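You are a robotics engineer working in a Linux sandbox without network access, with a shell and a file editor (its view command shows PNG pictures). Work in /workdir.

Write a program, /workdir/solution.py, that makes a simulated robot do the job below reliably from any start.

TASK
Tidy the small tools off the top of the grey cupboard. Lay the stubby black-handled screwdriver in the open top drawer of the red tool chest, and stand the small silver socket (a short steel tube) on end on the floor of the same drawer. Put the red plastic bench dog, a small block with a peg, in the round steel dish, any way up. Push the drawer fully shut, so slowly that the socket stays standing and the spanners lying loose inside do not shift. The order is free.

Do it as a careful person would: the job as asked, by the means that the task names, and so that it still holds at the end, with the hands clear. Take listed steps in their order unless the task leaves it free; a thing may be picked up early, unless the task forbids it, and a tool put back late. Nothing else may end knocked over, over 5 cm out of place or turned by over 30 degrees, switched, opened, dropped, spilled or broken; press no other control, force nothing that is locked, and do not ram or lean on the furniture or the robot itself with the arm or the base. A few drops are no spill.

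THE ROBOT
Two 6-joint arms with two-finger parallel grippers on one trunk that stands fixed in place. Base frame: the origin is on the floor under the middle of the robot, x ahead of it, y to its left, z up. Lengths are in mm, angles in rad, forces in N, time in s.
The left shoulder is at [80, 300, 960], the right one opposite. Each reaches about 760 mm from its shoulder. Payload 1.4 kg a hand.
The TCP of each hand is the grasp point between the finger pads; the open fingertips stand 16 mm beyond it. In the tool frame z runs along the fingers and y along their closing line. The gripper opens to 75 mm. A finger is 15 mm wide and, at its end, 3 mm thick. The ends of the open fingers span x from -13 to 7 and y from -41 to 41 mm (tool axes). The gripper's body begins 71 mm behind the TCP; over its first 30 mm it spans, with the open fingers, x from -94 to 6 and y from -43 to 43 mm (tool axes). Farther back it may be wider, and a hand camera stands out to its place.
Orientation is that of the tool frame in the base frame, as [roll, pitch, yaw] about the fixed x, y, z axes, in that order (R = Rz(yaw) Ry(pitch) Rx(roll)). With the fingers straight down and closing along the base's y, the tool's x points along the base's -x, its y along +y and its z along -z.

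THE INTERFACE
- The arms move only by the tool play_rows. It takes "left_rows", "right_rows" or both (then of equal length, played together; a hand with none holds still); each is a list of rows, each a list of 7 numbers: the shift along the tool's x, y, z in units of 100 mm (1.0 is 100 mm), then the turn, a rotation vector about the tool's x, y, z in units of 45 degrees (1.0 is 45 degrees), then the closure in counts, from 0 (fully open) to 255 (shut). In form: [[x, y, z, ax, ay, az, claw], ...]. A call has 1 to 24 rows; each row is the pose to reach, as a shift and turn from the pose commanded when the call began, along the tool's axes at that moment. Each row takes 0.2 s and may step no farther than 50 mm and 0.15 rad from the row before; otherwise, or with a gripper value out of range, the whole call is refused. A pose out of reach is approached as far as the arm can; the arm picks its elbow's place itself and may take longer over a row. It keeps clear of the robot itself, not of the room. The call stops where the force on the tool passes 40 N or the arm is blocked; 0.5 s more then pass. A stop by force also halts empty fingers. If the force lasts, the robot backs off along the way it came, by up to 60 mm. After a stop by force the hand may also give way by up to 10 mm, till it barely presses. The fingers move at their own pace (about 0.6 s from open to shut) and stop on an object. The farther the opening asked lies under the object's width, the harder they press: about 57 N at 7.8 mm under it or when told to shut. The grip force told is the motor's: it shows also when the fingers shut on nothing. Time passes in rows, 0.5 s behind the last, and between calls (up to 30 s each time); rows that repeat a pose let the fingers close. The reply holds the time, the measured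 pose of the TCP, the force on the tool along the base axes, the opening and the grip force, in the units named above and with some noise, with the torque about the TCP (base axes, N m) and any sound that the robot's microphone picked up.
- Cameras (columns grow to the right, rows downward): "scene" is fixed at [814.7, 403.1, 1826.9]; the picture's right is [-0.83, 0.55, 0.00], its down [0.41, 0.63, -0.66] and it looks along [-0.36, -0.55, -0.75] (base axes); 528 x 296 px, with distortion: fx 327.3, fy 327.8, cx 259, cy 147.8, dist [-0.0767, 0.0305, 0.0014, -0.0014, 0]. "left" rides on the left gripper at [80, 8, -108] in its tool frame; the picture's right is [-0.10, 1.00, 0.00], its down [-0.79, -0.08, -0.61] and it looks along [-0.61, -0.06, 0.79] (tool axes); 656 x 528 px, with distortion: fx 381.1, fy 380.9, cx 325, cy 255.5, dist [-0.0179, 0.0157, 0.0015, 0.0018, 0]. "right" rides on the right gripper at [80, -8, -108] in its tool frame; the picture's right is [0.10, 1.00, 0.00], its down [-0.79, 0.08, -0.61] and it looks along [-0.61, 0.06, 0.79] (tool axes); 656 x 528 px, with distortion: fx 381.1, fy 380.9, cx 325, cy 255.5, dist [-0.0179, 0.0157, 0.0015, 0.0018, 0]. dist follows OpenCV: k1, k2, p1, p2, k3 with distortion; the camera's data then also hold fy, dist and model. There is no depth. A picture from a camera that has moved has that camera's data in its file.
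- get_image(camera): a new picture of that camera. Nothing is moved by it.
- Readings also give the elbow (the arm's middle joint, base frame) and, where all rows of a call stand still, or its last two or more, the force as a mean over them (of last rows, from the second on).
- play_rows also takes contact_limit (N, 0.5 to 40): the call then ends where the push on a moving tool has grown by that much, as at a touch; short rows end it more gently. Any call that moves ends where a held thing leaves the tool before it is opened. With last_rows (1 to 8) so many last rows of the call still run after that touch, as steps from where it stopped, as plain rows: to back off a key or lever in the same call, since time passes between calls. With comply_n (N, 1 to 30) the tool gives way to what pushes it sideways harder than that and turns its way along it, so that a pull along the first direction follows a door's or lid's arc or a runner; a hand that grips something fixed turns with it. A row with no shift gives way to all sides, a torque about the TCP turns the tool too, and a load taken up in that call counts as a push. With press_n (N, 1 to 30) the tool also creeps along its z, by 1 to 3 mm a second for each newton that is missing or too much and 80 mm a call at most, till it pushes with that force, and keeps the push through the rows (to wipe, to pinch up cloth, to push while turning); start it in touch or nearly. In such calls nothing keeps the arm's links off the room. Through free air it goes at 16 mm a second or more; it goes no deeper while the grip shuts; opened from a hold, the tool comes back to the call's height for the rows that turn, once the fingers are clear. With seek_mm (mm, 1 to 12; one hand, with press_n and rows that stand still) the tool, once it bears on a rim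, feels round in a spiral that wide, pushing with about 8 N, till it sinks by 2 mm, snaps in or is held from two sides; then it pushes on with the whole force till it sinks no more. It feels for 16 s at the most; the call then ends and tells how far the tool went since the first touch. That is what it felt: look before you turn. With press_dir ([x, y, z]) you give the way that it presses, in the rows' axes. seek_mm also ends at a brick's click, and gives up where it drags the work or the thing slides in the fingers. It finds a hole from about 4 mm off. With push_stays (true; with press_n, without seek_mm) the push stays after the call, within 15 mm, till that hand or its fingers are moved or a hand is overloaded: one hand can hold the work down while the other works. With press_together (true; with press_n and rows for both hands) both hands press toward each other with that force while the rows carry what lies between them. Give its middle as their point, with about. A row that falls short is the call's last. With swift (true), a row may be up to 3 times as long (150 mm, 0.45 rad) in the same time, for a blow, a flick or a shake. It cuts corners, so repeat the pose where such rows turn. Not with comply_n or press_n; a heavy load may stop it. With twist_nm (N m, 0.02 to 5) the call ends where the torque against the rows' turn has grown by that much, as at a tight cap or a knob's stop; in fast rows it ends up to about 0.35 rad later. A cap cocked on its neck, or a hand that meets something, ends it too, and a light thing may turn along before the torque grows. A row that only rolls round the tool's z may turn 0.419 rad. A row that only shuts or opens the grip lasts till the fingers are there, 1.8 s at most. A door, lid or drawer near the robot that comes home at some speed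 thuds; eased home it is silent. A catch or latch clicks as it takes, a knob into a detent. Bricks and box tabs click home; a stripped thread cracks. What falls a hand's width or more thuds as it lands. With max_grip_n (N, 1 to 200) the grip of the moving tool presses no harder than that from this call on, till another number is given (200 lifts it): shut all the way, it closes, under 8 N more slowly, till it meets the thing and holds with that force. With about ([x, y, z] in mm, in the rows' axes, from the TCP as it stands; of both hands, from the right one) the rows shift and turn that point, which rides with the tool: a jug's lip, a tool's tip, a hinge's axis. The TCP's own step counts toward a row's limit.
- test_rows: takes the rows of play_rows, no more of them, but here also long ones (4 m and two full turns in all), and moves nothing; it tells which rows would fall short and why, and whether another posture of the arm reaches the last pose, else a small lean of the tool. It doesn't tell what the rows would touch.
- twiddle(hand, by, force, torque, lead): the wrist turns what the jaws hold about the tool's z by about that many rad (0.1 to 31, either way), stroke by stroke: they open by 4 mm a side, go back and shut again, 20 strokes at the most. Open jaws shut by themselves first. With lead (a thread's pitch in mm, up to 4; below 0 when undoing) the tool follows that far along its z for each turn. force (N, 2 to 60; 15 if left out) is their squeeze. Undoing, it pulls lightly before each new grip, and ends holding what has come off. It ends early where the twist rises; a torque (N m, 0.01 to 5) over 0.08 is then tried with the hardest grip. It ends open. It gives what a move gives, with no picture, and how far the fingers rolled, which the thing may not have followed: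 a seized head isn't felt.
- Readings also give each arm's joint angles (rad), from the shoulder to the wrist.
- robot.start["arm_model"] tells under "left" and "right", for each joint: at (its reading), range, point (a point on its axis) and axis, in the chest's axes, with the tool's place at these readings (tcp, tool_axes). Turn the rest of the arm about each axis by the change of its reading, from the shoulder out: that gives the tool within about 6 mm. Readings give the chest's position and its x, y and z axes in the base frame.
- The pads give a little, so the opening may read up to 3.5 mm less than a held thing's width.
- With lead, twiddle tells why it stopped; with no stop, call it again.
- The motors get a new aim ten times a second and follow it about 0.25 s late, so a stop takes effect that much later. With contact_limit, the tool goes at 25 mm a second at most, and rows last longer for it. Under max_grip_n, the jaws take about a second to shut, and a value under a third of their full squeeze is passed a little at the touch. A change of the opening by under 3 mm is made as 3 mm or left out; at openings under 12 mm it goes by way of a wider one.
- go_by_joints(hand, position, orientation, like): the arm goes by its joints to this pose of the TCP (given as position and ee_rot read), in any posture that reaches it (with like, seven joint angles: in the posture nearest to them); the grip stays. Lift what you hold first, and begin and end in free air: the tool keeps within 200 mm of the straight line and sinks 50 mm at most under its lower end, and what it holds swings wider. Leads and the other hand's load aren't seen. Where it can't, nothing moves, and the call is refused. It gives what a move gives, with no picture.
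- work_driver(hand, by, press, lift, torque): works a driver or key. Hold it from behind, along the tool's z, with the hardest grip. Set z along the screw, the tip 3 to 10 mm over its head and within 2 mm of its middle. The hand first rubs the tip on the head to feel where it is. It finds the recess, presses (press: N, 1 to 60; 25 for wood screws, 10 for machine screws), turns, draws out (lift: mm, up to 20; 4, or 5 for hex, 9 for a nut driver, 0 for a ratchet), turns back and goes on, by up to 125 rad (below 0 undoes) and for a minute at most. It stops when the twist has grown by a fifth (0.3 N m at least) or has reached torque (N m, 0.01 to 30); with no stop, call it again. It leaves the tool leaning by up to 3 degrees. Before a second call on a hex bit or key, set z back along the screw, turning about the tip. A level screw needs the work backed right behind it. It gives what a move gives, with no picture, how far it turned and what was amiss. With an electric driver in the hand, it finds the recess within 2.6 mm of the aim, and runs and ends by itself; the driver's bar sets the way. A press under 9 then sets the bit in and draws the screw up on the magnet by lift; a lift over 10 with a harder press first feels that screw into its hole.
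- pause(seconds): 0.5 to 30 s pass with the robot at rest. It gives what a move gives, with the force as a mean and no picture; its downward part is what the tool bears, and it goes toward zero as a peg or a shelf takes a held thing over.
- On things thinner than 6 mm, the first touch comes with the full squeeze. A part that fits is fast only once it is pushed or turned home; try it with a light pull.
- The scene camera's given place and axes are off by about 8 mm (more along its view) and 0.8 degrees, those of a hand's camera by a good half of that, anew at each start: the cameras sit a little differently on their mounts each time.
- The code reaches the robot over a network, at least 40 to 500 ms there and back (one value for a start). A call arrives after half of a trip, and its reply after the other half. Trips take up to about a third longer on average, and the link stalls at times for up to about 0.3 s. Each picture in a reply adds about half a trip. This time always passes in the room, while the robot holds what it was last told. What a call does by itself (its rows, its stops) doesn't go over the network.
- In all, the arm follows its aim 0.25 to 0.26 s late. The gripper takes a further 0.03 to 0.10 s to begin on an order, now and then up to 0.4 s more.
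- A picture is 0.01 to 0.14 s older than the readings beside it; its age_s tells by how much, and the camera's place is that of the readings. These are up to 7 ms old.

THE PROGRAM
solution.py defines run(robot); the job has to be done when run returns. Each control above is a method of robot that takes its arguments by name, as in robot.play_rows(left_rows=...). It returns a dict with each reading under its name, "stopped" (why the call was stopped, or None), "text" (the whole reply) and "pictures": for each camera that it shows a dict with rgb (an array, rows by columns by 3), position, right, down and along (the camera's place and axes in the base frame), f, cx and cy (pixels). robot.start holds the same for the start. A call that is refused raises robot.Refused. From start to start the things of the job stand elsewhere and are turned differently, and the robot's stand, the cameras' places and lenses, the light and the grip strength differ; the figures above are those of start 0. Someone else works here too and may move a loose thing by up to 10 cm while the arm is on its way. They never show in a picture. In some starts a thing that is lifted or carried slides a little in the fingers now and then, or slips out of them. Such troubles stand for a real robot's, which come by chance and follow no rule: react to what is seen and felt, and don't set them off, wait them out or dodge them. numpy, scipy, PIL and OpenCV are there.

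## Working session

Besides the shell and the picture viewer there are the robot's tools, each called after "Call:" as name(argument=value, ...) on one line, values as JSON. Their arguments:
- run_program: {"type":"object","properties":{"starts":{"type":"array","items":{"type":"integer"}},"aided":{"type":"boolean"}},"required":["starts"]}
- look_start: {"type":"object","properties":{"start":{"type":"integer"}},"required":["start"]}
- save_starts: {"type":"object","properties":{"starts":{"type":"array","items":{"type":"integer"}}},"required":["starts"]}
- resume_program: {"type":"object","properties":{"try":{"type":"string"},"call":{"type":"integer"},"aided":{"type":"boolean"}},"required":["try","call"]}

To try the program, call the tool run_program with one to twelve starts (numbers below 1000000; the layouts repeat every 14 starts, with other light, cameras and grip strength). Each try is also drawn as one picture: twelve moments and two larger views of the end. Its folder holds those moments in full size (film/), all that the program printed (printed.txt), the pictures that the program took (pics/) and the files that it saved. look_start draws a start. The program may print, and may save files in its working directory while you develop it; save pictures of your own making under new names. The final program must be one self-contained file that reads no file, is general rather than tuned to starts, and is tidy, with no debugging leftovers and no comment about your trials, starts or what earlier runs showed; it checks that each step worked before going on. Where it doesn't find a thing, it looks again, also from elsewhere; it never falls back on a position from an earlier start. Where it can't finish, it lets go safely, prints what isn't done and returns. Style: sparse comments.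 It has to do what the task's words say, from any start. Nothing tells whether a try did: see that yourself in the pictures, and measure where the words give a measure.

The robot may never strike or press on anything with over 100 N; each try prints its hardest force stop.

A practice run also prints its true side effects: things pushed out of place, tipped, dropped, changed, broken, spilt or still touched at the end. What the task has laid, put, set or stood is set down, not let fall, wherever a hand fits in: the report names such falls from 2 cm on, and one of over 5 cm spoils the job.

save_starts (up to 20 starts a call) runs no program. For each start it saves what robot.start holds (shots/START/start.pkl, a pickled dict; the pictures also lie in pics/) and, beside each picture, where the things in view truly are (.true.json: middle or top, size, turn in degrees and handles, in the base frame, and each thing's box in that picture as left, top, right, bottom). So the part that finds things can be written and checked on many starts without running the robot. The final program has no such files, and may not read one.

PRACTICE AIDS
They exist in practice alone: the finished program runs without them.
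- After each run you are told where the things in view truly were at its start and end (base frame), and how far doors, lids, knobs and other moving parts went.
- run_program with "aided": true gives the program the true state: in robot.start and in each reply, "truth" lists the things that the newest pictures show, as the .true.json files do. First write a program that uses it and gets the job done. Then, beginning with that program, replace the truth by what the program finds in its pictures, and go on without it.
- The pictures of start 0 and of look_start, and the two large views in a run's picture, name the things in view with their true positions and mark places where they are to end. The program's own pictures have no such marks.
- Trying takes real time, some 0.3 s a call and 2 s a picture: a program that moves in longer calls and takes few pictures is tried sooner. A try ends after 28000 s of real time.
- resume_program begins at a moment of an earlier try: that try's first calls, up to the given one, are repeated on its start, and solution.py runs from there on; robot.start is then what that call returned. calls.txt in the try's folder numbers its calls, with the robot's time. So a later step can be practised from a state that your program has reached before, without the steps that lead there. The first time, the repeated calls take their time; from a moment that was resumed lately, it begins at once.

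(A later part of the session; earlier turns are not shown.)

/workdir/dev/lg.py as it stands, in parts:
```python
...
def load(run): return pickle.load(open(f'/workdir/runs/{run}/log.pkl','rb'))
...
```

Call:
run_program(starts=[130,131,132,133,134,135,136,137,138,139,140,141])

```text
start 130: the program ran to its end; ended at 369 s after 163 calls; force stops 0; side effects: none; picture: runs/031_start130/film.png
truly, at the start (base frame, mm): thirteen millimetre socket middle [522.0, -270.0, 914.0], turned -132.0 degrees; top tool chest drawer inside top [459.0, -800.0, 852.0], turned -90.0 degrees; stubby screwdriver middle [681.0, -341.0, 916.0], turned -179.0 degrees; bench dog middle [661.0, -217.0, 920.0], turned -14.0 degrees; steel parts dish middle [569.0, -75.0, 921.0], turned 176.0 degrees; top tool chest drawer middle [369.0, -800.0, 872.0], slid to 250.0 (shut 0.0, open 375.0); ten millimetre spanner middle [317.0, -594.0, 855.0], turned 74.0 degrees; measuring jug middle [638.0, 156.0, 972.0], turned -120.0 degrees; twelve millimetre spanner middle [409.0, -750.0, 856.0], turned -179.0 degrees; fourteen millimetre spanner middle [409.0, -835.0, 856.0], turned -180.0 degrees; motor oil bottle middle [828.0, 250.0, 1011.0], turned -90.0 degrees
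truly, at the end (base frame, mm): bench dog middle [566.0, -74.0, 935.0], turned 26.0 degrees; steel parts dish middle [569.0, -75.0, 921.0], turned 176.0 degrees; top tool chest drawer middle [619.0, -800.0, 872.0], slid to -0.0 (shut 0.0, open 375.0); shop towel middle [677.0, -651.0, 961.0], its own corners [[814.0, -496.0, 961.0], [533.0, -513.0, 961.0], [545.0, -797.0, 962.0], [826.0, -780.0, 961.0]], 100% lying open; measuring jug middle [638.0, 156.0, 972.0], turned -120.0 degrees; second tool chest drawer middle [619.0, -800.0, 779.0], slid to 0.0 (shut 0.0, open 375.0); motor oil bottle middle [828.0, 250.0, 1011.0], turned -90.0 degrees
truly, parts that move: top tool chest drawer slides from 0 (shut) to 375 (open) mm: 250 at the start, -0 to 250 on the way, -0 at the end; second tool chest drawer slides from 0 (shut) to 375 (open) mm: 0 at the start, 0 to 0 on the way, 0 at the end; bottom right parts cabinet drawer slides from 0 (shut) to 125 (open) mm: 0 at the start, 0 to 0 on the way, 0 at the end; bottom third parts cabinet drawer slides from 0 (shut) to 125 (open) mm: 0 at the start, 0 to 0 on the way, 0 at the end; third right parts cabinet drawer slides from 0 (shut) to 125 (open) mm: 0 at the start, 0 to 0 on the way, 0 at the end; bottom second parts cabinet drawer slides from 0 (shut) to 125 (open) mm: 0 at the start, 0 to 0 on the way, 0 at the end; third third parts cabinet drawer slides from 0 (shut) to 125 (open) mm: 0 at the start, 0 to 0 on the way, 0 at the end; third second parts cabinet drawer slides from 0 (shut) to 125 (open) mm: 0 at the start, 0 to 0 on the way, 0 at the end

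start 131: the program ran to its end; ended at 388 s after 195 calls; force stops 0; side effects: none; picture: runs/031_start131/film.png
truly, at the start (base frame, mm): thirteen millimetre socket middle [469.0, -327.0, 914.0], turned 102.0 degrees; top tool chest drawer inside top [409.0, -750.0, 852.0], turned -90.0 degrees; stubby screwdriver middle [626.0, -98.0, 916.0], turned -10.0 degrees; bench dog middle [499.0, -65.0, 920.0], turned 115.0 degrees; steel parts dish middle [574.0, 83.0, 921.0], turned -89.0 degrees; top tool chest drawer middle [319.0, -750.0, 872.0], slid to 250.0 (shut 0.0, open 375.0); ten millimetre spanner middle [267.0, -576.0, 855.0], turned -118.0 degrees; twelve millimetre spanner middle [359.0, -700.0, 856.0], turned -179.0 degrees; measuring jug middle [588.0, 306.0, 972.0], turned -120.0 degrees; fourteen millimetre spanner middle [359.0, -785.0, 856.0], turned -180.0 degrees; seventeen millimetre spanner middle [359.0, -870.0, 857.0], turned 178.0 degrees
truly, at the end (base frame, mm): bench dog middle [578.0, 86.0, 935.0], turned 127.0 degrees; steel parts dish middle [574.0, 83.0, 921.0], turned -89.0 degrees; top tool chest drawer middle [569.0, -750.0, 872.0], slid to -0.0 (shut 0.0, open 375.0); shop towel middle [627.0, -601.0, 961.0], its own corners [[764.0, -446.0, 961.0], [483.0, -463.0, 961.0], [495.0, -747.0, 962.0], [776.0, -730.0, 961.0]], 100% lying open; measuring jug middle [588.0, 306.0, 972.0], turned -120.0 degrees; second tool chest drawer middle [569.0, -750.0, 779.0], slid to 0.0 (shut 0.0, open 375.0)
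truly, parts that move: top tool chest drawer slides from 0 (shut) to 375 (open) mm: 250 at the start, 0 to 250 on the way, -0 at the end; bottom right parts cabinet drawer slides from 0 (shut) to 125 (open) mm: 0 at the start, 0 to 0 on the way, 0 at the end; bottom third parts cabinet drawer slides from 0 (shut) to 125 (open) mm: 0 at the start, 0 to 0 on the way, 0 at the end; bottom second parts cabinet drawer slides from 0 (shut) to 125 (open) mm: 0 at the start, 0 to 0 on the way, 0 at the end; second tool chest drawer slides from 0 (shut) to 375 (open) mm: 0 at the start, 0 to 0 on the way, 0 at the end; third right parts cabinet drawer slides from 0 (shut) to 125 (open) mm: 0 at the start, 0 to 0 on the way, 0 at the end; bottom left parts cabinet drawer slides from 0 (shut) to 125 (open) mm: 0 at the start, 0 to 0 on the way, 0 at the end; third second parts cabinet drawer slides from 0 (shut) to 125 (open) mm: 0 at the start, 0 to 0 on the way, 0 at the end

start 132: the program ran to its end; ended at 361 s after 162 calls; force stops 0; side effects: none; picture: runs/031_start132/film.png
truly, at the start (base frame, mm): thirteen millimetre socket middle [582.0, -147.0, 914.0], turned 15.0 degrees; top tool chest drawer inside top [459.0, -700.0, 852.0], turned -90.0 degrees; stubby screwdriver middle [646.0, -163.0, 916.0], turned 83.0 degrees; bench dog middle [756.0, -67.0, 920.0], turned -156.0 degrees; steel parts dish middle [659.0, 75.0, 921.0], turned 93.0 degrees; top tool chest drawer middle [369.0, -700.0, 872.0], slid to 250.0 (shut 0.0, open 375.0); ten millimetre spanner middle [329.0, -499.0, 855.0], turned -5.0 degrees; measuring jug middle [688.0, 290.0, 972.0], turned -120.0 degrees; twelve millimetre spanner middle [409.0, -650.0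, 856.0], turned -179.0 degrees; left cupboard door middle [507.0, 245.0, 470.0], turned to 0.0 degrees (shut 0.0, open 105.0); fourteen millimetre spanner middle [409.0, -735.0, 856.0], turned -180.0 degrees; motor oil bottle middle [828.0, 350.0, 1011.0], turned -90.0 degrees
truly, at the end (base frame, mm): bench dog middle [658.0, 62.0, 935.0], turned -143.0 degrees; steel parts dish middle [659.0, 75.0, 921.0], turned 93.0 degrees; top tool chest drawer middle [619.0, -700.0, 872.0], slid to -0.0 (shut 0.0, open 375.0); shop towel middle [677.0, -551.0, 961.0], its own corners [[814.0, -396.0, 961.0], [533.0, -413.0, 961.0], [545.0, -697.0, 962.0], [826.0, -680.0, 961.0]], 100% lying open; measuring jug middle [688.0, 290.0, 972.0], turned -120.0 degrees; second tool chest drawer middle [619.0, -700.0, 779.0], slid to 0.0 (shut 0.0, open 375.0); left cupboard door middle [507.0, 245.0, 470.0], turned to 0.0 degrees (shut 0.0, open 105.0); third tool chest drawer middle [619.0, -700.0, 685.0], slid to 0.0 (shut 0.0, open 375.0); motor oil bottle middle [828.0, 350.0, 1011.0], turned -90.0 degrees
truly, parts that move: top tool chest drawer slides from 0 (shut) to 375 (open) mm: 250 at the start, -0 to 250 on the way, -0 at the end; left cupboard door turns from 0 (shut) to 105 (open) degrees: 0 at the start, 0 to 0 on the way, 0 at the end; bottom right parts cabinet drawer slides from 0 (shut) to 125 (open) mm: 0 at the start, 0 to 0 on the way, 0 at the end; bottom third parts cabinet drawer slides from 0 (shut) to 125 (open) mm: 0 at the start, 0 to 0 on the way, 0 at the end; bottom second parts cabinet drawer slides from 0 (shut) to 125 (open) mm: 0 at the start, 0 to 0 on the way, 0 at the end; third right parts cabinet drawer slides from 0 (shut) to 125 (open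) mm: 0 at the start, 0 to 0 on the way, 0 at the end; third third parts cabinet drawer slides from 0 (shut) to 125 (open) mm: 0 at the start, 0 to 0 on the way, 0 at the end; third second parts cabinet drawer slides from 0 (shut) to 125 (open) mm: 0 at the start, 0 to 0 on the way, 0 at the end

start 133: the program ran to its end; ended at 372 s after 157 calls; force stops 0; side effects: none; picture: runs/031_start133/film.png
truly, at the start (base frame, mm): thirteen millimetre socket middle [488.0, -101.0, 914.0], turned -8.0 degrees; top tool chest drawer inside top [409.0, -750.0, 852.0], turned -90.0 degrees; stubby screwdriver middle [529.0, -273.0, 916.0], turned 109.0 degrees; steel parts dish middle [544.0, 59.0, 921.0], turned -99.0 degrees; top tool chest drawer middle [319.0, -750.0, 872.0], slid to 250.0 (shut 0.0, open 375.0); ten millimetre spanner middle [340.0, -597.0, 855.0], turned 22.0 degrees; ten millimetre socket middle [529.0, -530.0, 773.0], turned -180.0 degrees; measuring jug middle [588.0, 277.0, 972.0], turned -120.0 degrees; shop towel middle [627.0, -601.0, 961.0], its own corners [[764.0, -446.0, 961.0], [483.0, -463.0, 961.0], [495.0, -747.0, 962.0], [776.0, -730.0, 961.0]], 100% lying open; twelve millimetre spanner middle [359.0, -700.0, 856.0], turned -179.0 degrees; right cupboard door middle [457.0, -155.0, 470.0], turned to 0.0 degrees (shut 0.0, open 105.0)
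truly, at the end (base frame, mm): bench dog middle [537.0, 56.0, 935.0], turned -48.0 degrees; steel parts dish middle [544.0, 59.0, 921.0], turned -99.0 degrees; top tool chest drawer middle [569.0, -750.0, 872.0], slid to -0.0 (shut 0.0, open 375.0); shop towel middle [627.0, -601.0, 961.0], its own corners [[764.0, -446.0, 961.0], [483.0, -463.0, 961.0], [495.0, -747.0, 962.0], [776.0, -730.0, 961.0]], 100% lying open; measuring jug middle [588.0, 277.0, 972.0], turned -120.0 degrees; second tool chest drawer middle [569.0, -750.0, 779.0], slid to 0.0 (shut 0.0, open 375.0)
truly, parts that move: top tool chest drawer slides from 0 (shut) to 375 (open) mm: 250 at the start, 0 to 250 on the way, -0 at the end; right cupboard door turns from 0 (shut) to 105 (open) degrees: 0 at the start, 0 to 0 on the way, 0 at the end; bottom right parts cabinet drawer slides from 0 (shut) to 125 (open) mm: 0 at the start, 0 to 0 on the way, 0 at the end; bottom third parts cabinet drawer slides from 0 (shut) to 125 (open) mm: 0 at the start, 0 to 0 on the way, 0 at the end; bottom second parts cabinet drawer slides from 0 (shut) to 125 (open) mm: 0 at the start, 0 to 0 on the way, 0 at the end; second tool chest drawer slides from 0 (shut) to 375 (open) mm: 0 at the start, 0 to 0 on the way, 0 at the end; third right parts cabinet drawer slides from 0 (shut) to 125 (open) mm: 0 at the start, 0 to 0 on the way, 0 at the end; third third parts cabinet drawer slides from 0 (shut) to 125 (open) mm: 0 at the start, 0 to 0 on the way, 0 at the end

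start 134: the program ran to its end; ended at 358 s after 187 calls; force stops 0; side effects: none; picture: runs/031_start134/film.png
truly, at the start (base frame, mm): thirteen millimetre socket middle [521.0, -280.0, 914.0], turned -87.0 degrees; top tool chest drawer inside top [409.0, -750.0, 852.0], turned -90.0 degrees; stubby screwdriver middle [650.0, -274.0, 916.0], turned -129.0 degrees; bench dog middle [594.0, -65.0, 920.0], turned 13.0 degrees; steel parts dish middle [555.0, 111.0, 921.0], turned 90.0 degrees; top tool chest drawer middle [319.0, -750.0, 872.0], slid to 250.0 (shut 0.0, open 375.0); ten millimetre socket middle [529.0, -530.0, 773.0], turned -180.0 degrees; measuring jug middle [588.0, 320.0, 972.0], turned -120.0 degrees; shop towel middle [627.0, -601.0, 961.0], its own corners [[764.0, -446.0, 961.0], [483.0, -463.0, 961.0], [495.0, -747.0, 962.0], [776.0, -730.0, 961.0]], 100% lying open; twelve millimetre spanner middle [359.0, -700.0, 856.0], turned -179.0 degrees; right cupboard door middle [457.0, -155.0, 470.0], turned to 0.0 degrees (shut 0.0, open 105.0)
truly, at the end (base frame, mm): bench dog middle [556.0, 114.0, 935.0], turned 43.0 degrees; steel parts dish middle [555.0, 111.0, 921.0], turned 90.0 degrees; top tool chest drawer middle [569.0, -750.0, 872.0], slid to -0.0 (shut 0.0, open 375.0); shop towel middle [627.0, -601.0, 961.0], its own corners [[764.0, -446.0, 961.0], [483.0, -463.0, 961.0], [495.0, -747.0, 962.0], [776.0, -730.0, 961.0]], 100% lying open; measuring jug middle [588.0, 320.0, 972.0], turned -120.0 degrees; second tool chest drawer middle [569.0, -750.0, 779.0], slid to 0.0 (shut 0.0, open 375.0)
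truly, parts that move: top tool chest drawer slides from 0 (shut) to 375 (open) mm: 250 at the start, -0 to 250 on the way, -0 at the end; right cupboard door turns from 0 (shut) to 105 (open) degrees: 0 at the start, 0 to 0 on the way, 0 at the end; bottom right parts cabinet drawer slides from 0 (shut) to 125 (open) mm: 0 at the start, 0 to 0 on the way, 0 at the end; bottom third parts cabinet drawer slides from 0 (shut) to 125 (open) mm: 0 at the start, 0 to 0 on the way, 0 at the end; bottom second parts cabinet drawer slides from 0 (shut) to 125 (open) mm: 0 at the start, 0 to 0 on the way, 0 at the end; second tool chest drawer slides from 0 (shut) to 375 (open) mm: 0 at the start, 0 to 0 on the way, 0 at the end; third right parts cabinet drawer slides from 0 (shut) to 125 (open) mm: 0 at the start, 0 to 0 on the way, 0 at the end; third third parts cabinet drawer slides from 0 (shut) to 125 (open) mm: 0 at the start, 0 to 0 on the way, 0 at the end

start 135: the program ran to its end; ended at 407 s after 191 calls; force stops 0; side effects: none; picture: runs/031_start135/film.png
truly, at the start (base frame, mm): top tool chest drawer inside top [409.0, -700.0, 852.0], turned -90.0 degrees; stubby screwdriver middle [489.0, -251.0, 916.0], turned 163.0 degrees; bench dog middle [635.0, 54.0, 920.0], turned -7.0 degrees; steel parts dish middle [516.0, 138.0, 921.0], turned 98.0 degrees; top tool chest drawer middle [319.0, -700.0, 872.0], slid to 250.0 (shut 0.0, open 375.0); ten millimetre spanner middle [381.0, -561.0, 855.0], turned 43.0 degrees; measuring jug middle [588.0, 370.0, 972.0], turned -120.0 degrees; twelve millimetre spanner middle [359.0, -650.0, 856.0], turned -179.0 degrees; shop towel middle [627.0, -551.0, 961.0], its own corners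 [[764.0, -396.0, 961.0], [483.0, -413.0, 961.0], [495.0, -697.0, 962.0], [776.0, -680.0, 961.0]], 100% lying open; fourteen millimetre spanner middle [359.0, -735.0, 856.0], turned -180.0 degrees; left cupboard door middle [457.0, 245.0, 470.0], turned to 0.0 degrees (shut 0.0, open 105.0)
truly, at the end (base frame, mm): bench dog middle [503.0, 139.0, 935.0], turned 37.0 degrees; steel parts dish middle [516.0, 138.0, 921.0], turned 98.0 degrees; top tool chest drawer middle [569.0, -700.0, 872.0], slid to -0.0 (shut 0.0, open 375.0); shop towel middle [627.0, -551.0, 961.0], its own corners [[764.0, -396.0, 961.0], [483.0, -413.0, 961.0], [495.0, -697.0, 962.0], [776.0, -680.0, 961.0]], 100% lying open; measuring jug middle [588.0, 370.0, 972.0], turned -120.0 degrees; second tool chest drawer middle [569.0, -700.0, 779.0], slid to 0.0 (shut 0.0, open 375.0); third tool chest drawer middle [569.0, -700.0, 685.0], slid to 0.0 (shut 0.0, open 375.0); left cupboard door middle [457.0, 245.0, 470.0], turned to 0.0 degrees (shut 0.0, open 105.0)
truly, parts that move: top tool chest drawer slides from 0 (shut) to 375 (open) mm: 250 at the start, 0 to 250 on the way, -0 at the end; left cupboard door turns from 0 (shut) to 105 (open) degrees: 0 at the start, 0 to 0 on the way, 0 at the end; bottom right parts cabinet drawer slides from 0 (shut) to 125 (open) mm: 0 at the start, 0 to 0 on the way, 0 at the end; bottom third parts cabinet drawer slides from 0 (shut) to 125 (open) mm: 0 at the start, 0 to 0 on the way, 0 at the end; second tool chest drawer slides from 0 (shut) to 375 (open) mm: 0 at the start, 0 to 0 on the way, 0 at the end; third right parts cabinet drawer slides from 0 (shut) to 125 (open) mm: 0 at the start, 0 to 0 on the way, 0 at the end; bottom second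 parts cabinet drawer slides from 0 (shut) to 125 (open) mm: 0 at the start, 0 to 0 on the way, 0 at the end; third third parts cabinet drawer slides from 0 (shut) to 125 (open) mm: 0 at the start, 0 to 0 on the way, 0 at the end

start 136: the program ran to its end; ended at 316 s after 165 calls; force stops 0; side effects: none; picture: runs/031_start136/film.png
truly, at the start (base frame, mm): thirteen millimetre socket middle [601.0, -107.0, 914.0], turned -28.0 degrees; top tool chest drawer inside top [459.0, -750.0, 852.0], turned -90.0 degrees; stubby screwdriver middle [695.0, -252.0, 916.0], turned 165.0 degrees; bench dog middle [701.0, -44.0, 920.0], turned -139.0 degrees; steel parts dish middle [634.0, 114.0, 921.0], turned 5.0 degrees; top tool chest drawer middle [369.0, -750.0, 872.0], slid to 250.0 (shut 0.0, open 375.0); measuring jug middle [638.0, 317.0, 972.0], turned -120.0 degrees; twelve millimetre spanner middle [409.0, -700.0, 856.0], turned -179.0 degrees; shop towel middle [677.0, -601.0, 961.0], its own corners [[814.0, -446.0, 961.0], [533.0, -463.0, 961.0], [545.0, -747.0, 962.0], [826.0, -730.0, 961.0]], 100% lying open; left cupboard door middle [507.0, 195.0, 470.0], turned to 0.0 degrees (shut 0.0, open 105.0); motor oil bottle middle [828.0, 300.0, 1011.0], turned -90.0 degrees
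truly, at the end (base frame, mm): bench dog middle [636.0, 121.0, 931.0], turned -145.0 degrees; steel parts dish middle [634.0, 114.0, 921.0], turned 5.0 degrees; top tool chest drawer middle [619.0, -750.0, 872.0], slid to -0.0 (shut 0.0, open 375.0); measuring jug middle [638.0, 317.0, 972.0], turned -120.0 degrees; shop towel middle [677.0, -601.0, 961.0], its own corners [[814.0, -446.0, 961.0], [533.0, -463.0, 961.0], [545.0, -747.0, 962.0], [826.0, -730.0, 961.0]], 100% lying open; second tool chest drawer middle [619.0, -750.0, 779.0], slid to 0.0 (shut 0.0, open 375.0); left cupboard door middle [507.0, 195.0, 470.0], turned to 0.0 degrees (shut 0.0, open 105.0); motor oil bottle middle [828.0, 300.0, 1011.0], turned -90.0 degrees
truly, parts that move: top tool chest drawer slides from 0 (shut) to 375 (open) mm: 250 at the start, -0 to 250 on the way, -0 at the end; left cupboard door turns from 0 (shut) to 105 (open) degrees: 0 at the start, 0 to 0 on the way, 0 at the end; second tool chest drawer slides from 0 (shut) to 375 (open) mm: 0 at the start, 0 to 0 on the way, 0 at the end; bottom right parts cabinet drawer slides from 0 (shut) to 125 (open) mm: 0 at the start, 0 to 0 on the way, 0 at the end; bottom third parts cabinet drawer slides from 0 (shut) to 125 (open) mm: 0 at the start, 0 to 0 on the way, 0 at the end; bottom second parts cabinet drawer slides from 0 (shut) to 125 (open) mm: 0 at the start, 0 to 0 on the way, 0 at the end; third right parts cabinet drawer slides from 0 (shut) to 125 (open) mm: 0 at the start, 0 to 0 on the way, 0 at the end; third third parts cabinet drawer slides from 0 (shut) to 125 (open) mm: 0 at the start, 0 to 0 on the way, 0 at the end

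start 137: the program ran to its end; ended at 335 s after 158 calls; force stops 1, the hardest at 40 N; side effects: none; picture: runs/031_start137/film.png
truly, at the start (base frame, mm): thirteen millimetre socket middle [518.0, -101.0, 914.0], turned 41.0 degrees; top tool chest drawer inside top [459.0, -700.0, 852.0], turned -90.0 degrees; stubby screwdriver middle [525.0, -261.0, 916.0], turned -80.0 degrees; bench dog middle [579.0, -45.0, 920.0], turned -112.0 degrees; steel parts dish middle [632.0, 109.0, 921.0], turned -30.0 degrees; top tool chest drawer middle [369.0, -700.0, 872.0], slid to 250.0 (shut 0.0, open 375.0); ten millimetre spanner middle [325.0, -538.0, 855.0], turned 115.0 degrees; measuring jug middle [638.0, 349.0, 972.0], turned -120.0 degrees; twelve millimetre spanner middle [409.0, -650.0, 856.0], turned -179.0 degrees; left cupboard door middle [507.0, 245.0, 470.0], turned to 0.0 degrees (shut 0.0, open 105.0); motor oil bottle middle [828.0, 350.0, 1011.0], turned -90.0 degrees; fourteen millimetre spanner middle [409.0, -735.0, 856.0], turned -180.0 degrees
truly, at the end (base frame, mm): bench dog middle [631.0, 108.0, 935.0], turned -164.0 degrees; steel parts dish middle [632.0, 109.0, 921.0], turned -30.0 degrees; top tool chest drawer middle [619.0, -700.0, 872.0], slid to -0.0 (shut 0.0, open 375.0); measuring jug middle [638.0, 349.0, 972.0], turned -120.0 degrees; shop towel middle [677.0, -551.0, 961.0], its own corners [[814.0, -396.0, 961.0], [533.0, -413.0, 961.0], [545.0, -697.0, 962.0], [826.0, -680.0, 961.0]], 100% lying open; second tool chest drawer middle [619.0, -700.0, 779.0], slid to 0.0 (shut 0.0, open 375.0); left cupboard door middle [507.0, 245.0, 470.0], turned to 0.0 degrees (shut 0.0, open 105.0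); third tool chest drawer middle [619.0, -700.0, 685.0], slid to 0.0 (shut 0.0, open 375.0); motor oil bottle middle [828.0, 350.0, 1011.0], turned -90.0 degrees
truly, parts that move: top tool chest drawer slides from 0 (shut) to 375 (open) mm: 250 at the start, -0 to 250 on the way, -0 at the end; left cupboard door turns from 0 (shut) to 105 (open) degrees: 0 at the start, 0 to 0 on the way, 0 at the end; bottom right parts cabinet drawer slides from 0 (shut) to 125 (open) mm: 0 at the start, 0 to 0 on the way, 0 at the end; bottom third parts cabinet drawer slides from 0 (shut) to 125 (open) mm: 0 at the start, 0 to 0 on the way, 0 at the end; second tool chest drawer slides from 0 (shut) to 375 (open) mm: 0 at the start, 0 to 0 on the way, 0 at the end; bottom second parts cabinet drawer slides from 0 (shut) to 125 (open) mm: 0 at the start, 0 to 0 on the way, 0 at the end; right cupboard door turns from 0 (shut) to 105 (open) degrees: 0 at the start, 0 to 0 on the way, 0 at the end; bottom left parts cabinet drawer slides from 0 (shut) to 125 (open) mm: 0 at the start, 0 to 0 on the way, 0 at the end

start 138: the program ran to its end; ended at 313 s after 159 calls; force stops 0; side effects: none; picture: runs/031_start138/film.png
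truly, at the start (base frame, mm): thirteen millimetre socket middle [545.0, -147.0, 914.0], turned -23.0 degrees; top tool chest drawer inside top [409.0, -750.0, 852.0], turned -90.0 degrees; stubby screwdriver middle [608.0, -247.0, 916.0], turned -96.0 degrees; bench dog middle [633.0, -99.0, 920.0], turned -65.0 degrees; steel parts dish middle [518.0, 99.0, 921.0], turned 24.0 degrees; top tool chest drawer middle [319.0, -750.0, 872.0], slid to 250.0 (shut 0.0, open 375.0); ten millimetre spanner middle [270.0, -530.0, 855.0], turned -40.0 degrees; ten millimetre socket middle [529.0, -530.0, 773.0], turned -180.0 degrees; measuring jug middle [588.0, 315.0, 972.0], turned -120.0 degrees; shop towel middle [627.0, -601.0, 961.0], its own corners [[764.0, -446.0, 961.0], [483.0, -463.0, 961.0], [495.0, -747.0, 962.0], [776.0, -730.0, 961.0]], 100% lying open; twelve millimetre spanner middle [359.0, -700.0, 856.0], turned -179.0 degrees; right cupboard door middle [457.0, -155.0, 470.0], turned to 0.0 degrees (shut 0.0, open 105.0)
truly, at the end (base frame, mm): bench dog middle [541.0, 104.0, 927.0], turned -60.0 degrees; steel parts dish middle [518.0, 99.0, 921.0], turned 24.0 degrees; top tool chest drawer middle [569.0, -750.0, 872.0], slid to -0.0 (shut 0.0, open 375.0); shop towel middle [627.0, -601.0, 961.0], its own corners [[764.0, -446.0, 961.0], [483.0, -463.0, 961.0], [495.0, -747.0, 962.0], [776.0, -730.0, 961.0]], 100% lying open; measuring jug middle [588.0, 315.0, 972.0], turned -120.0 degrees; second tool chest drawer middle [569.0, -750.0, 779.0], slid to 0.0 (shut 0.0, open 375.0)
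truly, parts that move: top tool chest drawer slides from 0 (shut) to 375 (open) mm: 250 at the start, 0 to 250 on the way, -0 at the end; right cupboard door turns from 0 (shut) to 105 (open) degrees: 0 at the start, 0 to 0 on the way, 0 at the end; bottom right parts cabinet drawer slides from 0 (shut) to 125 (open) mm: 0 at the start, 0 to 0 on the way, 0 at the end; bottom third parts cabinet drawer slides from 0 (shut) to 125 (open) mm: 0 at the start, 0 to 0 on the way, 0 at the end; bottom second parts cabinet drawer slides from 0 (shut) to 125 (open) mm: 0 at the start, 0 to 0 on the way, 0 at the end; second tool chest drawer slides from 0 (shut) to 375 (open) mm: 0 at the start, 0 to 0 on the way, 0 at the end; third third parts cabinet drawer slides from 0 (shut) to 125 (open) mm: 0 at the start, 0 to 0 on the way, 0 at the end; third right parts cabinet drawer slides from 0 (shut) to 125 (open) mm: 0 at the start, 0 to 0 on the way, 0 at the end

start 139: the program ran to its end; ended at 337 s after 154 calls; force stops 0; side effects: none; picture: runs/031_start139/film.png
truly, at the start (base frame, mm): thirteen millimetre socket middle [607.0, -189.0, 914.0], turned 161.0 degrees; top tool chest drawer inside top [509.0, -700.0, 852.0], turned -90.0 degrees; stubby screwdriver middle [699.0, -218.0, 916.0], turned -153.0 degrees; bench dog middle [663.0, -76.0, 920.0], turned -144.0 degrees; steel parts dish middle [661.0, 65.0, 921.0], turned -95.0 degrees; top tool chest drawer middle [419.0, -700.0, 872.0], slid to 250.0 (shut 0.0, open 375.0); ten millimetre spanner middle [484.0, -448.0, 855.0], turned -3.0 degrees; measuring jug middle [688.0, 268.0, 972.0], turned -120.0 degrees; twelve millimetre spanner middle [459.0, -650.0, 856.0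], turned -179.0 degrees; shop towel middle [727.0, -551.0, 961.0], its own corners [[864.0, -396.0, 961.0], [583.0, -413.0, 961.0], [595.0, -697.0, 962.0], [876.0, -680.0, 961.0]], 100% lying open; fourteen millimetre spanner middle [459.0, -735.0, 856.0], turned -180.0 degrees; left cupboard door middle [557.0, 245.0, 470.0], turned to 0.0 degrees (shut 0.0, open 105.0)
truly, at the end (base frame, mm): bench dog middle [660.0, 58.0, 935.0], turned -153.0 degrees; steel parts dish middle [661.0, 65.0, 921.0], turned -95.0 degrees; top tool chest drawer middle [669.0, -700.0, 872.0], slid to -0.0 (shut 0.0, open 375.0); shop towel middle [727.0, -551.0, 961.0], its own corners [[864.0, -396.0, 961.0], [583.0, -413.0, 961.0], [595.0, -697.0, 962.0], [876.0, -680.0, 961.0]], 100% lying open; measuring jug middle [688.0, 268.0, 972.0], turned -120.0 degrees; second tool chest drawer middle [669.0, -700.0, 779.0], slid to 0.0 (shut 0.0, open 375.0); third tool chest drawer middle [669.0, -700.0, 685.0], slid to 0.0 (shut 0.0, open 375.0); left cupboard door middle [557.0, 245.0, 470.0], turned to 0.0 degrees (shut 0.0, open 105.0)
truly, parts that move: top tool chest drawer slides from 0 (shut) to 375 (open) mm: 250 at the start, -0 to 250 on the way, -0 at the end; left cupboard door turns from 0 (shut) to 105 (open) degrees: 0 at the start, 0 to 0 on the way, 0 at the end; bottom right parts cabinet drawer slides from 0 (shut) to 125 (open) mm: 0 at the start, 0 to 0 on the way, 0 at the end; bottom third parts cabinet drawer slides from 0 (shut) to 125 (open) mm: 0 at the start, 0 to 0 on the way, 0 at the end; bottom second parts cabinet drawer slides from 0 (shut) to 125 (open) mm: 0 at the start, 0 to 0 on the way, 0 at the end; third right parts cabinet drawer slides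 from 0 (shut) to 125 (open) mm: 0 at the start, 0 to 0 on the way, 0 at the end; third third parts cabinet drawer slides from 0 (shut) to 125 (open) mm: 0 at the start, 0 to 0 on the way, 0 at the end; bottom left parts cabinet drawer slides from 0 (shut) to 125 (open) mm: 0 at the start, 0 to 0 on the way, 0 at the end

start 140: the program ran to its end; ended at 323 s after 148 calls; force stops 0; side effects: none; picture: runs/031_start140/film.png
truly, at the start (base frame, mm): thirteen millimetre socket middle [519.0, -277.0, 914.0], turned -14.0 degrees; top tool chest drawer inside top [459.0, -750.0, 852.0], turned -90.0 degrees; stubby screwdriver middle [676.0, -233.0, 916.0], turned 27.0 degrees; bench dog middle [522.0, -202.0, 920.0], turned -118.0 degrees; steel parts dish middle [587.0, -10.0, 921.0], turned 1.0 degrees; top tool chest drawer middle [369.0, -750.0, 872.0], slid to 250.0 (shut 0.0, open 375.0); ten millimetre spanner middle [317.0, -506.0, 855.0], turned -36.0 degrees; measuring jug middle [671.0, 240.0, 972.0], turned -120.0 degrees; twelve millimetre spanner middle [409.0, -700.0, 856.0], turned -179.0 degrees; fourteen millimetre spanner middle [409.0, -785.0, 856.0], turned -180.0 degrees; seventeen millimetre spanner middle [409.0, -870.0, 857.0], turned 178.0 degrees; left cupboard door middle [507.0, 195.0, 470.0], turned to 0.0 degrees (shut 0.0, open 105.0); motor oil bottle middle [828.0, 300.0, 1011.0], turned -90.0 degrees
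truly, at the end (base frame, mm): bench dog middle [591.0, -15.0, 935.0], turned -157.0 degrees; steel parts dish middle [587.0, -10.0, 921.0], turned 1.0 degrees; top tool chest drawer middle [619.0, -750.0, 872.0], slid to -0.0 (shut 0.0, open 375.0); shop towel middle [677.0, -601.0, 961.0], its own corners [[814.0, -446.0, 961.0], [533.0, -463.0, 961.0], [545.0, -747.0, 962.0], [826.0, -730.0, 961.0]], 100% lying open; measuring jug middle [671.0, 240.0, 972.0], turned -120.0 degrees; second tool chest drawer middle [619.0, -750.0, 779.0], slid to 0.0 (shut 0.0, open 375.0); left cupboard door middle [507.0, 195.0, 470.0], turned to 0.0 degrees (shut 0.0, open 105.0); motor oil bottle middle [828.0, 300.0, 1011.0], turned -90.0 degrees
truly, parts that move: top tool chest drawer slides from 0 (shut) to 375 (open) mm: 250 at the start, -0 to 250 on the way, -0 at the end; left cupboard door turns from 0 (shut) to 105 (open) degrees: 0 at the start, 0 to 0 on the way, 0 at the end; second tool chest drawer slides from 0 (shut) to 375 (open) mm: 0 at the start, 0 to 0 on the way, 0 at the end; bottom right parts cabinet drawer slides from 0 (shut) to 125 (open) mm: 0 at the start, 0 to 0 on the way, 0 at the end; bottom third parts cabinet drawer slides from 0 (shut) to 125 (open) mm: 0 at the start, 0 to 0 on the way, 0 at the end; bottom second parts cabinet drawer slides from 0 (shut) to 125 (open) mm: 0 at the start, 0 to 0 on the way, 0 at the end; third right parts cabinet drawer slides from 0 (shut) to 125 (open) mm: 0 at the start, 0 to 0 on the way, 0 at the end; third third parts cabinet drawer slides from 0 (shut) to 125 (open) mm: 0 at the start, 0 to 0 on the way, 0 at the end

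start 141: the program ran to its end; ended at 339 s after 157 calls; force stops 0; side effects: none; picture: runs/031_start141/film.png
truly, at the start (base frame, mm): thirteen millimetre socket middle [526.0, -172.0, 914.0], turned 13.0 degrees; top tool chest drawer inside top [459.0, -700.0, 852.0], turned -90.0 degrees; stubby screwdriver middle [648.0, -263.0, 916.0], turned -164.0 degrees; bench dog middle [573.0, -52.0, 920.0], turned 123.0 degrees; steel parts dish middle [607.0, 97.0, 921.0], turned -11.0 degrees; top tool chest drawer middle [369.0, -700.0, 872.0], slid to 250.0 (shut 0.0, open 375.0); ten millimetre spanner middle [404.0, -416.0, 855.0], turned -173.0 degrees; measuring jug middle [638.0, 321.0, 972.0], turned -120.0 degrees; twelve millimetre spanner middle [409.0, -650.0, 856.0], turned -179.0 degrees; left cupboard door middle [507.0, 245.0, 470.0], turned to 0.0 degrees (shut 0.0, open 105.0); motor oil bottle middle [828.0, 350.0, 1011.0], turned -90.0 degrees; fourteen millimetre spanner middle [409.0, -735.0, 856.0], turned -180.0 degrees
truly, at the end (base frame, mm): bench dog middle [606.0, 95.0, 935.0], turned 123.0 degrees; steel parts dish middle [607.0, 97.0, 921.0], turned -11.0 degrees; top tool chest drawer middle [619.0, -700.0, 872.0], slid to -0.0 (shut 0.0, open 375.0); measuring jug middle [638.0, 321.0, 972.0], turned -120.0 degrees; shop towel middle [677.0, -551.0, 961.0], its own corners [[814.0, -396.0, 961.0], [533.0, -413.0, 961.0], [545.0, -697.0, 962.0], [826.0, -680.0, 961.0]], 100% lying open; second tool chest drawer middle [619.0, -700.0, 779.0], slid to 0.0 (shut 0.0, open 375.0); left cupboard door middle [507.0, 245.0, 470.0], turned to 0.0 degrees (shut 0.0, open 105.0); third tool chest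 drawer middle [619.0, -700.0, 685.0], slid to 0.0 (shut 0.0, open 375.0); motor oil bottle middle [828.0, 350.0, 1011.0], turned -90.0 degrees
truly, parts that move: top tool chest drawer slides from 0 (shut) to 375 (open) mm: 250 at the start, -0 to 250 on the way, -0 at the end; left cupboard door turns from 0 (shut) to 105 (open) degrees: 0 at the start, 0 to 0 on the way, 0 at the end; bottom right parts cabinet drawer slides from 0 (shut) to 125 (open) mm: 0 at the start, 0 to 0 on the way, 0 at the end; bottom third parts cabinet drawer slides from 0 (shut) to 125 (open) mm: 0 at the start, 0 to 0 on the way, 0 at the end; third right parts cabinet drawer slides from 0 (shut) to 125 (open) mm: 0 at the start, 0 to 0 on the way, 0 at the end; bottom second parts cabinet drawer slides from 0 (shut) to 125 (open) mm: 0 at the start, 0 to 0 on the way, 0 at the end; third third parts cabinet drawer slides from 0 (shut) to 125 (open) mm: 0 at the start, 0 to 0 on the way, 0 at the end; second right parts cabinet drawer slides from 0 (shut) to 125 (open) mm: 0 at the start, 0 to 0 on the way, 0 at the end
```

```bash
cd /workdir && cat runs/031_*/printed.txt | head; grep -v "play_rows$\|get_image$" runs/031_start137/calls.txt; tail -32 runs/031_start137/calls.txt | awk 'NR>1{printf "%s:%.1f%s ", $1,$2-p,($4=="play_rows"?"":"("$4")")} {p=$2}'; echo; cat dev/mkreopen.sh; cat dev/thenreopen.py
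```

```text
3 5.3 s go_by_joints
77 174.9 s go_by_joints
128:2.5 129:2.0 130:1.9 131:4.1 132:1.7 133:2.2 134:1.1 135:1.8 136:2.2 137:2.1 138:1.6 139:1.5 140:1.4 141:1.4 142:1.5 143:1.4 144:1.5 145:1.4 146:2.1 147:2.2 148:1.6 149:1.7 150:1.6 151:1.7 152:1.6 153:1.9 154:2.0 155:1.7 156:2.0 157:1.6 158:2.3 
cd /workdir; cat src/[a-c]_*.py dev/reopen.py > solution.py
MODEL = {'left': {'at': [0.00524, 0.46757, 0.0, 1.62857, 1.0479, 1.57987, -0.00367], 'range': [[-2.58309, 3.01942], [-1.53589, 2.05949], [0.0, 0.0], [0.03491, 3.05433], [-1.53589, 1.53589], [0.03491, 3.10669], [-2.05949, 2.05949]], 'point': [[60.0, 300.0, -40.9], [80.0, 299.9, 0.0], [80.0, 299.9, 0.0], [199.0, 299.3, 235.7], [441.0, 298.0, 164.7], [480.4, 297.8, 90.6], [440.8, 298.3, 55.4]], 'axis': [[0.0, 0.0, -1.0], [0.0052, 1.0, 0.0], [0.0, 0.0, 0.0], [0.0052, 1.0, 0.0], [0.0052, 1.0, 0.0], [1.0, -0.0052, -0.0024], [0.0023, -0.0091, 1.0]], 'slides': [False, False, False, False, False, False, False], 'tcp': [396.5, 299.9, -75.5], 'tool_axes': [[-1.0, 0.0088, 0.0024], [0.0088, 0.9999, 0.0091], [-0.0023, 0.0091, -1.0]]}, 'right': {'at': [0.00436, 0.13963, 0.0, 2.06577, 0.93654, 1.56399, -0.00419], 'range': [[-2.58309, 3.01942], [-1.53589, 2.05949], [0.0, 0.0], [0.03491, 3.05433], [-1.53589, 1.53589], [0.03491, 3.10669], [-2.05949, 2.05949]], 'point': [[60.0, -300.0, -40.9], [80.0, -299.9, 0.0], [80.0, -299.9, 0.0], [116.8, -299.7, 261.4], [349.6, -298.7, 164.5], [389.1, -298.6, 90.4], [349.6, -298.5, 55.2]], 'axis': [[0.0, 0.0, 1.0], [-0.0044, 1.0, 0.0], [0.0, 0.0, 0.0], [-0.0044, 1.0, 0.0], [-0.0044, 1.0, 0.0], [-1.0, -0.0044, 0.0005], [-0.0006, 0.0069, -1.0]], 'slides': [False, False, False, False, False, False, False], 'tcp': [305.5, -298.0, -75.8], 'tool_axes': [[-1.0, -0.0086, 0.0005], [-0.0086, 0.9999, 0.0069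], [-0.0006, 0.0069, -1.0]]}}
def reopen(robot):
    arm = Arm(robot, 'right'); cal = arm.cal; arm.reply = robot.pause(seconds=.5); arm.aim = arm.q
    T = robot.get_image(camera='scene')['truth']
    h = np.array([t for t in T if t['name'] == 'top tool chest drawer'][0]['handles'][0][:3], float)
    arm.follow(arm.rise(arm.aim, 1030)); arm.reset_aim()
    R = tool_turn(-10, 80, 90); p = np.array([h[0] + 2, -590, 915.])
    q = cal.joints(p - [70, 0, 0], R)[0]
    arm.follow(arm.rise(q, 1030)[::-1]); arm.settle(p - [70, 0, 0], R); arm.shift_to(p, R); arm.settle(p, R, 3, 1); arm.grip(0)
    print('reopen grip', arm.opening, end=' ')
    force, x = 0, arm.pose()[0][0]; x0 = x
    for _ in range(60):
        step = 2.5 if x0 - x < 25 else 30
        q = cal.joints(np.r_[x - step, p[1:]], R, start=arm.q)[0]; bend, give = arm.give(q, -np.eye(3)[0])
        if not arm.follow([q + force * bend], 8 if step < 5 else 35): break
        b, x = x, arm.pose()[0][0]; force = max(0, force + (step - b + x) / give)
        if x0 - x > 200 or force > 35: break
    arm.follow([arm.q]); arm.grip(75); arm.shift_to(arm.pose()[0] - [28, 0, 0], R); arm.follow(arm.rise(arm.aim, 1060))
    arm.follow([cal.joints(np.array([300, -520, 1060.]), tool_turn(-40, 13))[0]])
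    for t in robot.get_image(camera='right')['truth']:
        if t['name'].startswith(('thirteen', 'stubby', 'ten ')): print(t['name'][:8], t['centre'], t.get('yaw'), t.get('tilt'), end='; ')

_run2 = run
def run(robot):
    _run2(robot)
    a = {t['name']: t for t in DEV['truth'].values()}
    reopen(robot)
```

View /workdir/runs/031_start137/film.png

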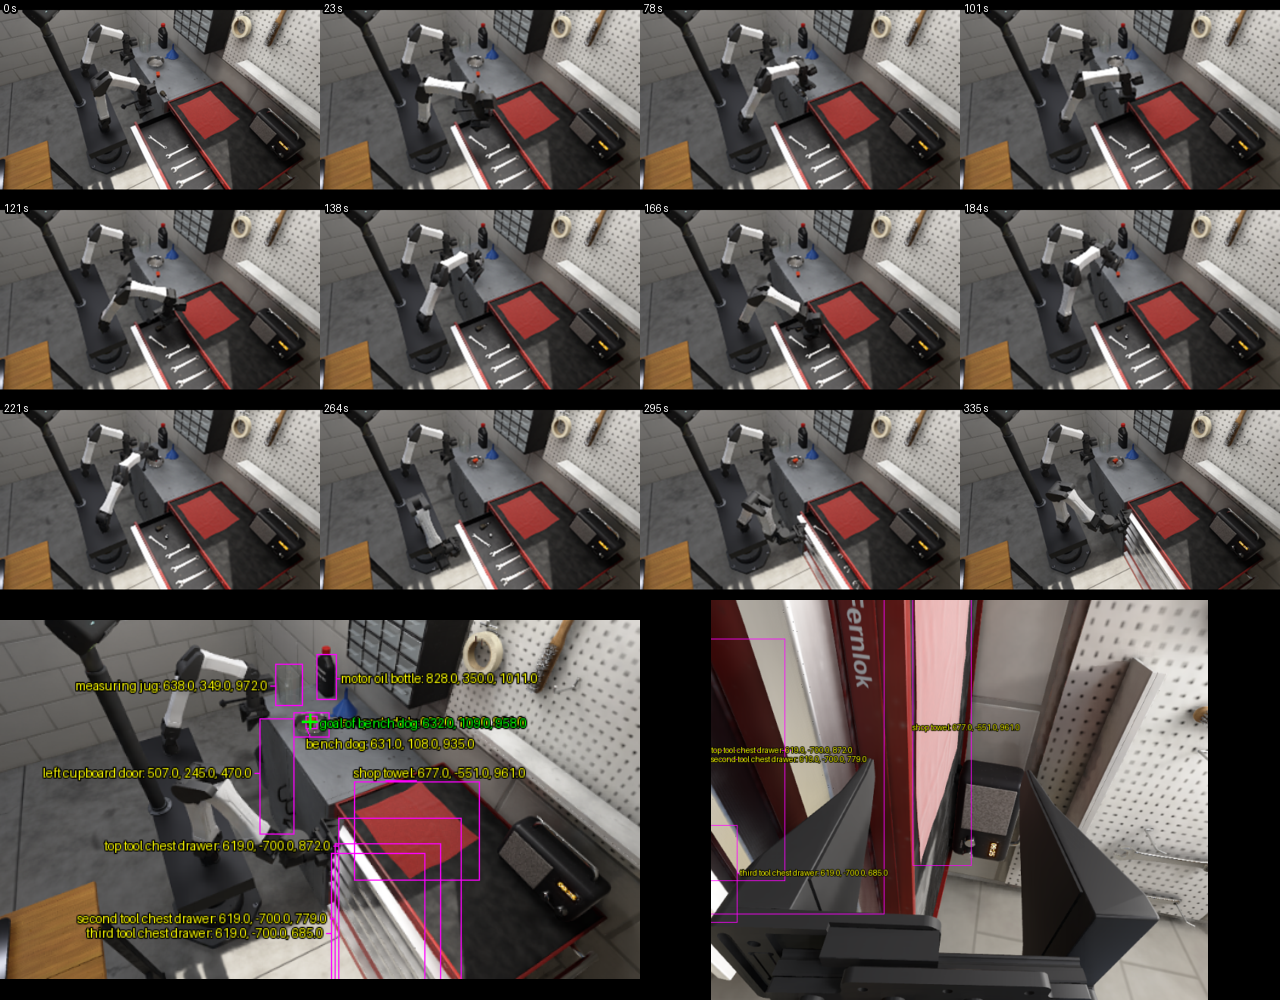

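```bash
cd /workdir && awk 'NR>1{d=$2-p} {p=$2} ($1>=56&&$1<=82){printf "%s:%.0fs+%.1f%s ", $1,$2,d,($4=="play_rows"?"":"("$4")")}' runs/031_start137/calls.txt; echo; python3 - <<'E'
import cv2, numpy as np, glob, json
d='/workdir/runs/031_start137/'
calls=[l.split() for l in open(d+'calls.txt')]; n=[int(c[0]) for c in calls if c[3]=='get_image']
fs=[f for f in sorted(glob.glob(d+'pics/*_right.png')) if '/000_' not in f]
ims=[]
for k,f in zip(n,fs):
    if 55<=k<=80:
        im=cv2.imread(f); im=np.uint8((im/255)**.6*255); cv2.putText(im,str(k),(5,25),0,.8,(0,255,255),2); ims.append(im); print(k,json.load(open(f[:-3]+'json'))['position'])
ims=ims[-3:]; cv2.imwrite('/tmp/m.png',np.hstack(ims))
E
cat dev/reopen.py | cut -c1-200 | tail -25
```

```text
56:141s+1.4 57:141s+0.1(get_image) 58:143s+1.5 59:143s+0.1(get_image) 60:144s+1.2 61:144s+0.1(get_image) 62:146s+1.8 63:148s+2.1 64:153s+5.5 65:158s+4.2 66:158s+0.1(get_image) 67:159s+1.7 68:161s+1.2 69:162s+1.2 70:163s+1.3 71:164s+1.3 72:166s+1.7 73:168s+1.8 74:170s+1.8 75:172s+1.9 76:174s+2.5 77:175s+0.8(go_by_joints) 78:176s+1.4 79:176s+0.2(get_image) 80:181s+4.4 81:184s+3.4 82:184s+0.2(get_image) 
55 [416.0, -151.4, 1010.8]
57 [419.8, -149.5, 1000.1]
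59 [422.9, -149.3, 992.6]
61 [425.3, -150.8, 992.5]
66 [302.0, -492.8, 985.4]
79 [292.7, -484.6, 1088.8]
MODEL = {'left': {'at': [0.00524, 0.46757, 0.0, 1.62857, 1.0479, 1.57987, -0.00367], 'range': [[-2.58309, 3.01942], [-1.53589, 2.05949], [0.0, 0.0], [0.03491, 3.05433], [-1.53589, 1.53589], [0.03491, 
def note(*a): pass
def run(robot):
    robot.start['arm_model'] = MODEL
    arm = Arm(robot, 'right'); cal = arm.cal
    T = robot.get_image(camera='scene')['truth']
    h = np.array([t for t in T if t['name'] == 'top tool chest drawer'][0]['handles'][0][:3], float)
    arm.follow(arm.rise(arm.aim, 1030)); arm.reset_aim()
    R = tool_turn(-10, 80, 90); p = np.array([h[0] + 2, -590, 915.])
    q = cal.joints(p - [70, 0, 0], R)[0]
    arm.follow(arm.rise(q, 1030)[::-1]); arm.settle(p - [70, 0, 0], R); arm.shift_to(p, R); arm.settle(p, R, 3, 1); arm.grip(0)
    print('reopen grip', arm.opening, end=' ')
    force, x = 0, arm.pose()[0][0]; x0 = x
    for _ in range(60):
        step = 2.5 if x0 - x < 25 else 30
        q = cal.joints(np.r_[x - step, p[1:]], R, start=arm.q)[0]; bend, give = arm.give(q, -np.eye(3)[0])
        if not arm.follow([q + force * bend], 8 if step < 5 else 35): break
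        b, x = x, arm.pose()[0][0]; force = max(0, force + (step - b + x) / give)
        if x0 - x > 200 or force > 35: break
    arm.follow([arm.q]); arm.grip(75); arm.shift_to(arm.pose()[0] - [28, 0, 0], R); arm.follow(arm.rise(arm.aim, 1060))
    arm.follow([cal.joints(np.array([300, -520, 1060.]), tool_turn(-40, 13))[0]])
    for t in robot.get_image(camera='right')['truth']:
        if t['name'].startswith(('thirteen', 'stubby', 'ten ')): print(t['name'][:8], t['centre'], t.get('yaw'), t.get('tilt'), end='; ')
```

View /tmp/m.png

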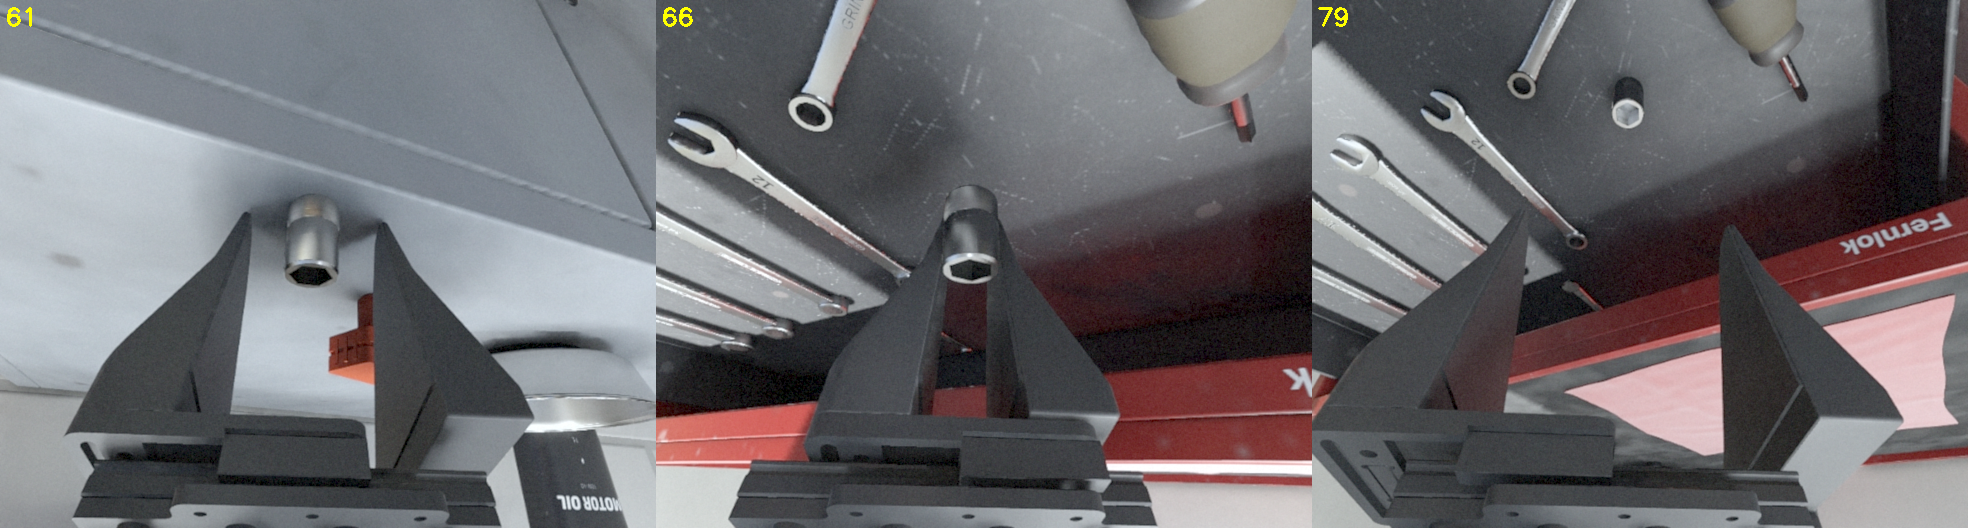

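```bash
cd /workdir && cat > solution.py <<'E'
def run(robot):
    s = robot.start
    print(s['right_position'], s['right_ee_rot'], s['right_force'], s['right_opening'], s['stopped'], s['right_joint angles'])
    print([l for l in s['text'].split('\n') if not l.startswith(('left', 'right', 'chest', 'time'))])
    r = robot.get_image(camera='right')
    for t in r.get('truth', []):
        if 'thirteen' in t['name']: print(t['name'], t['centre'], t.get('yaw'), t.get('tilt'))
E
```

```text
(no output)
```

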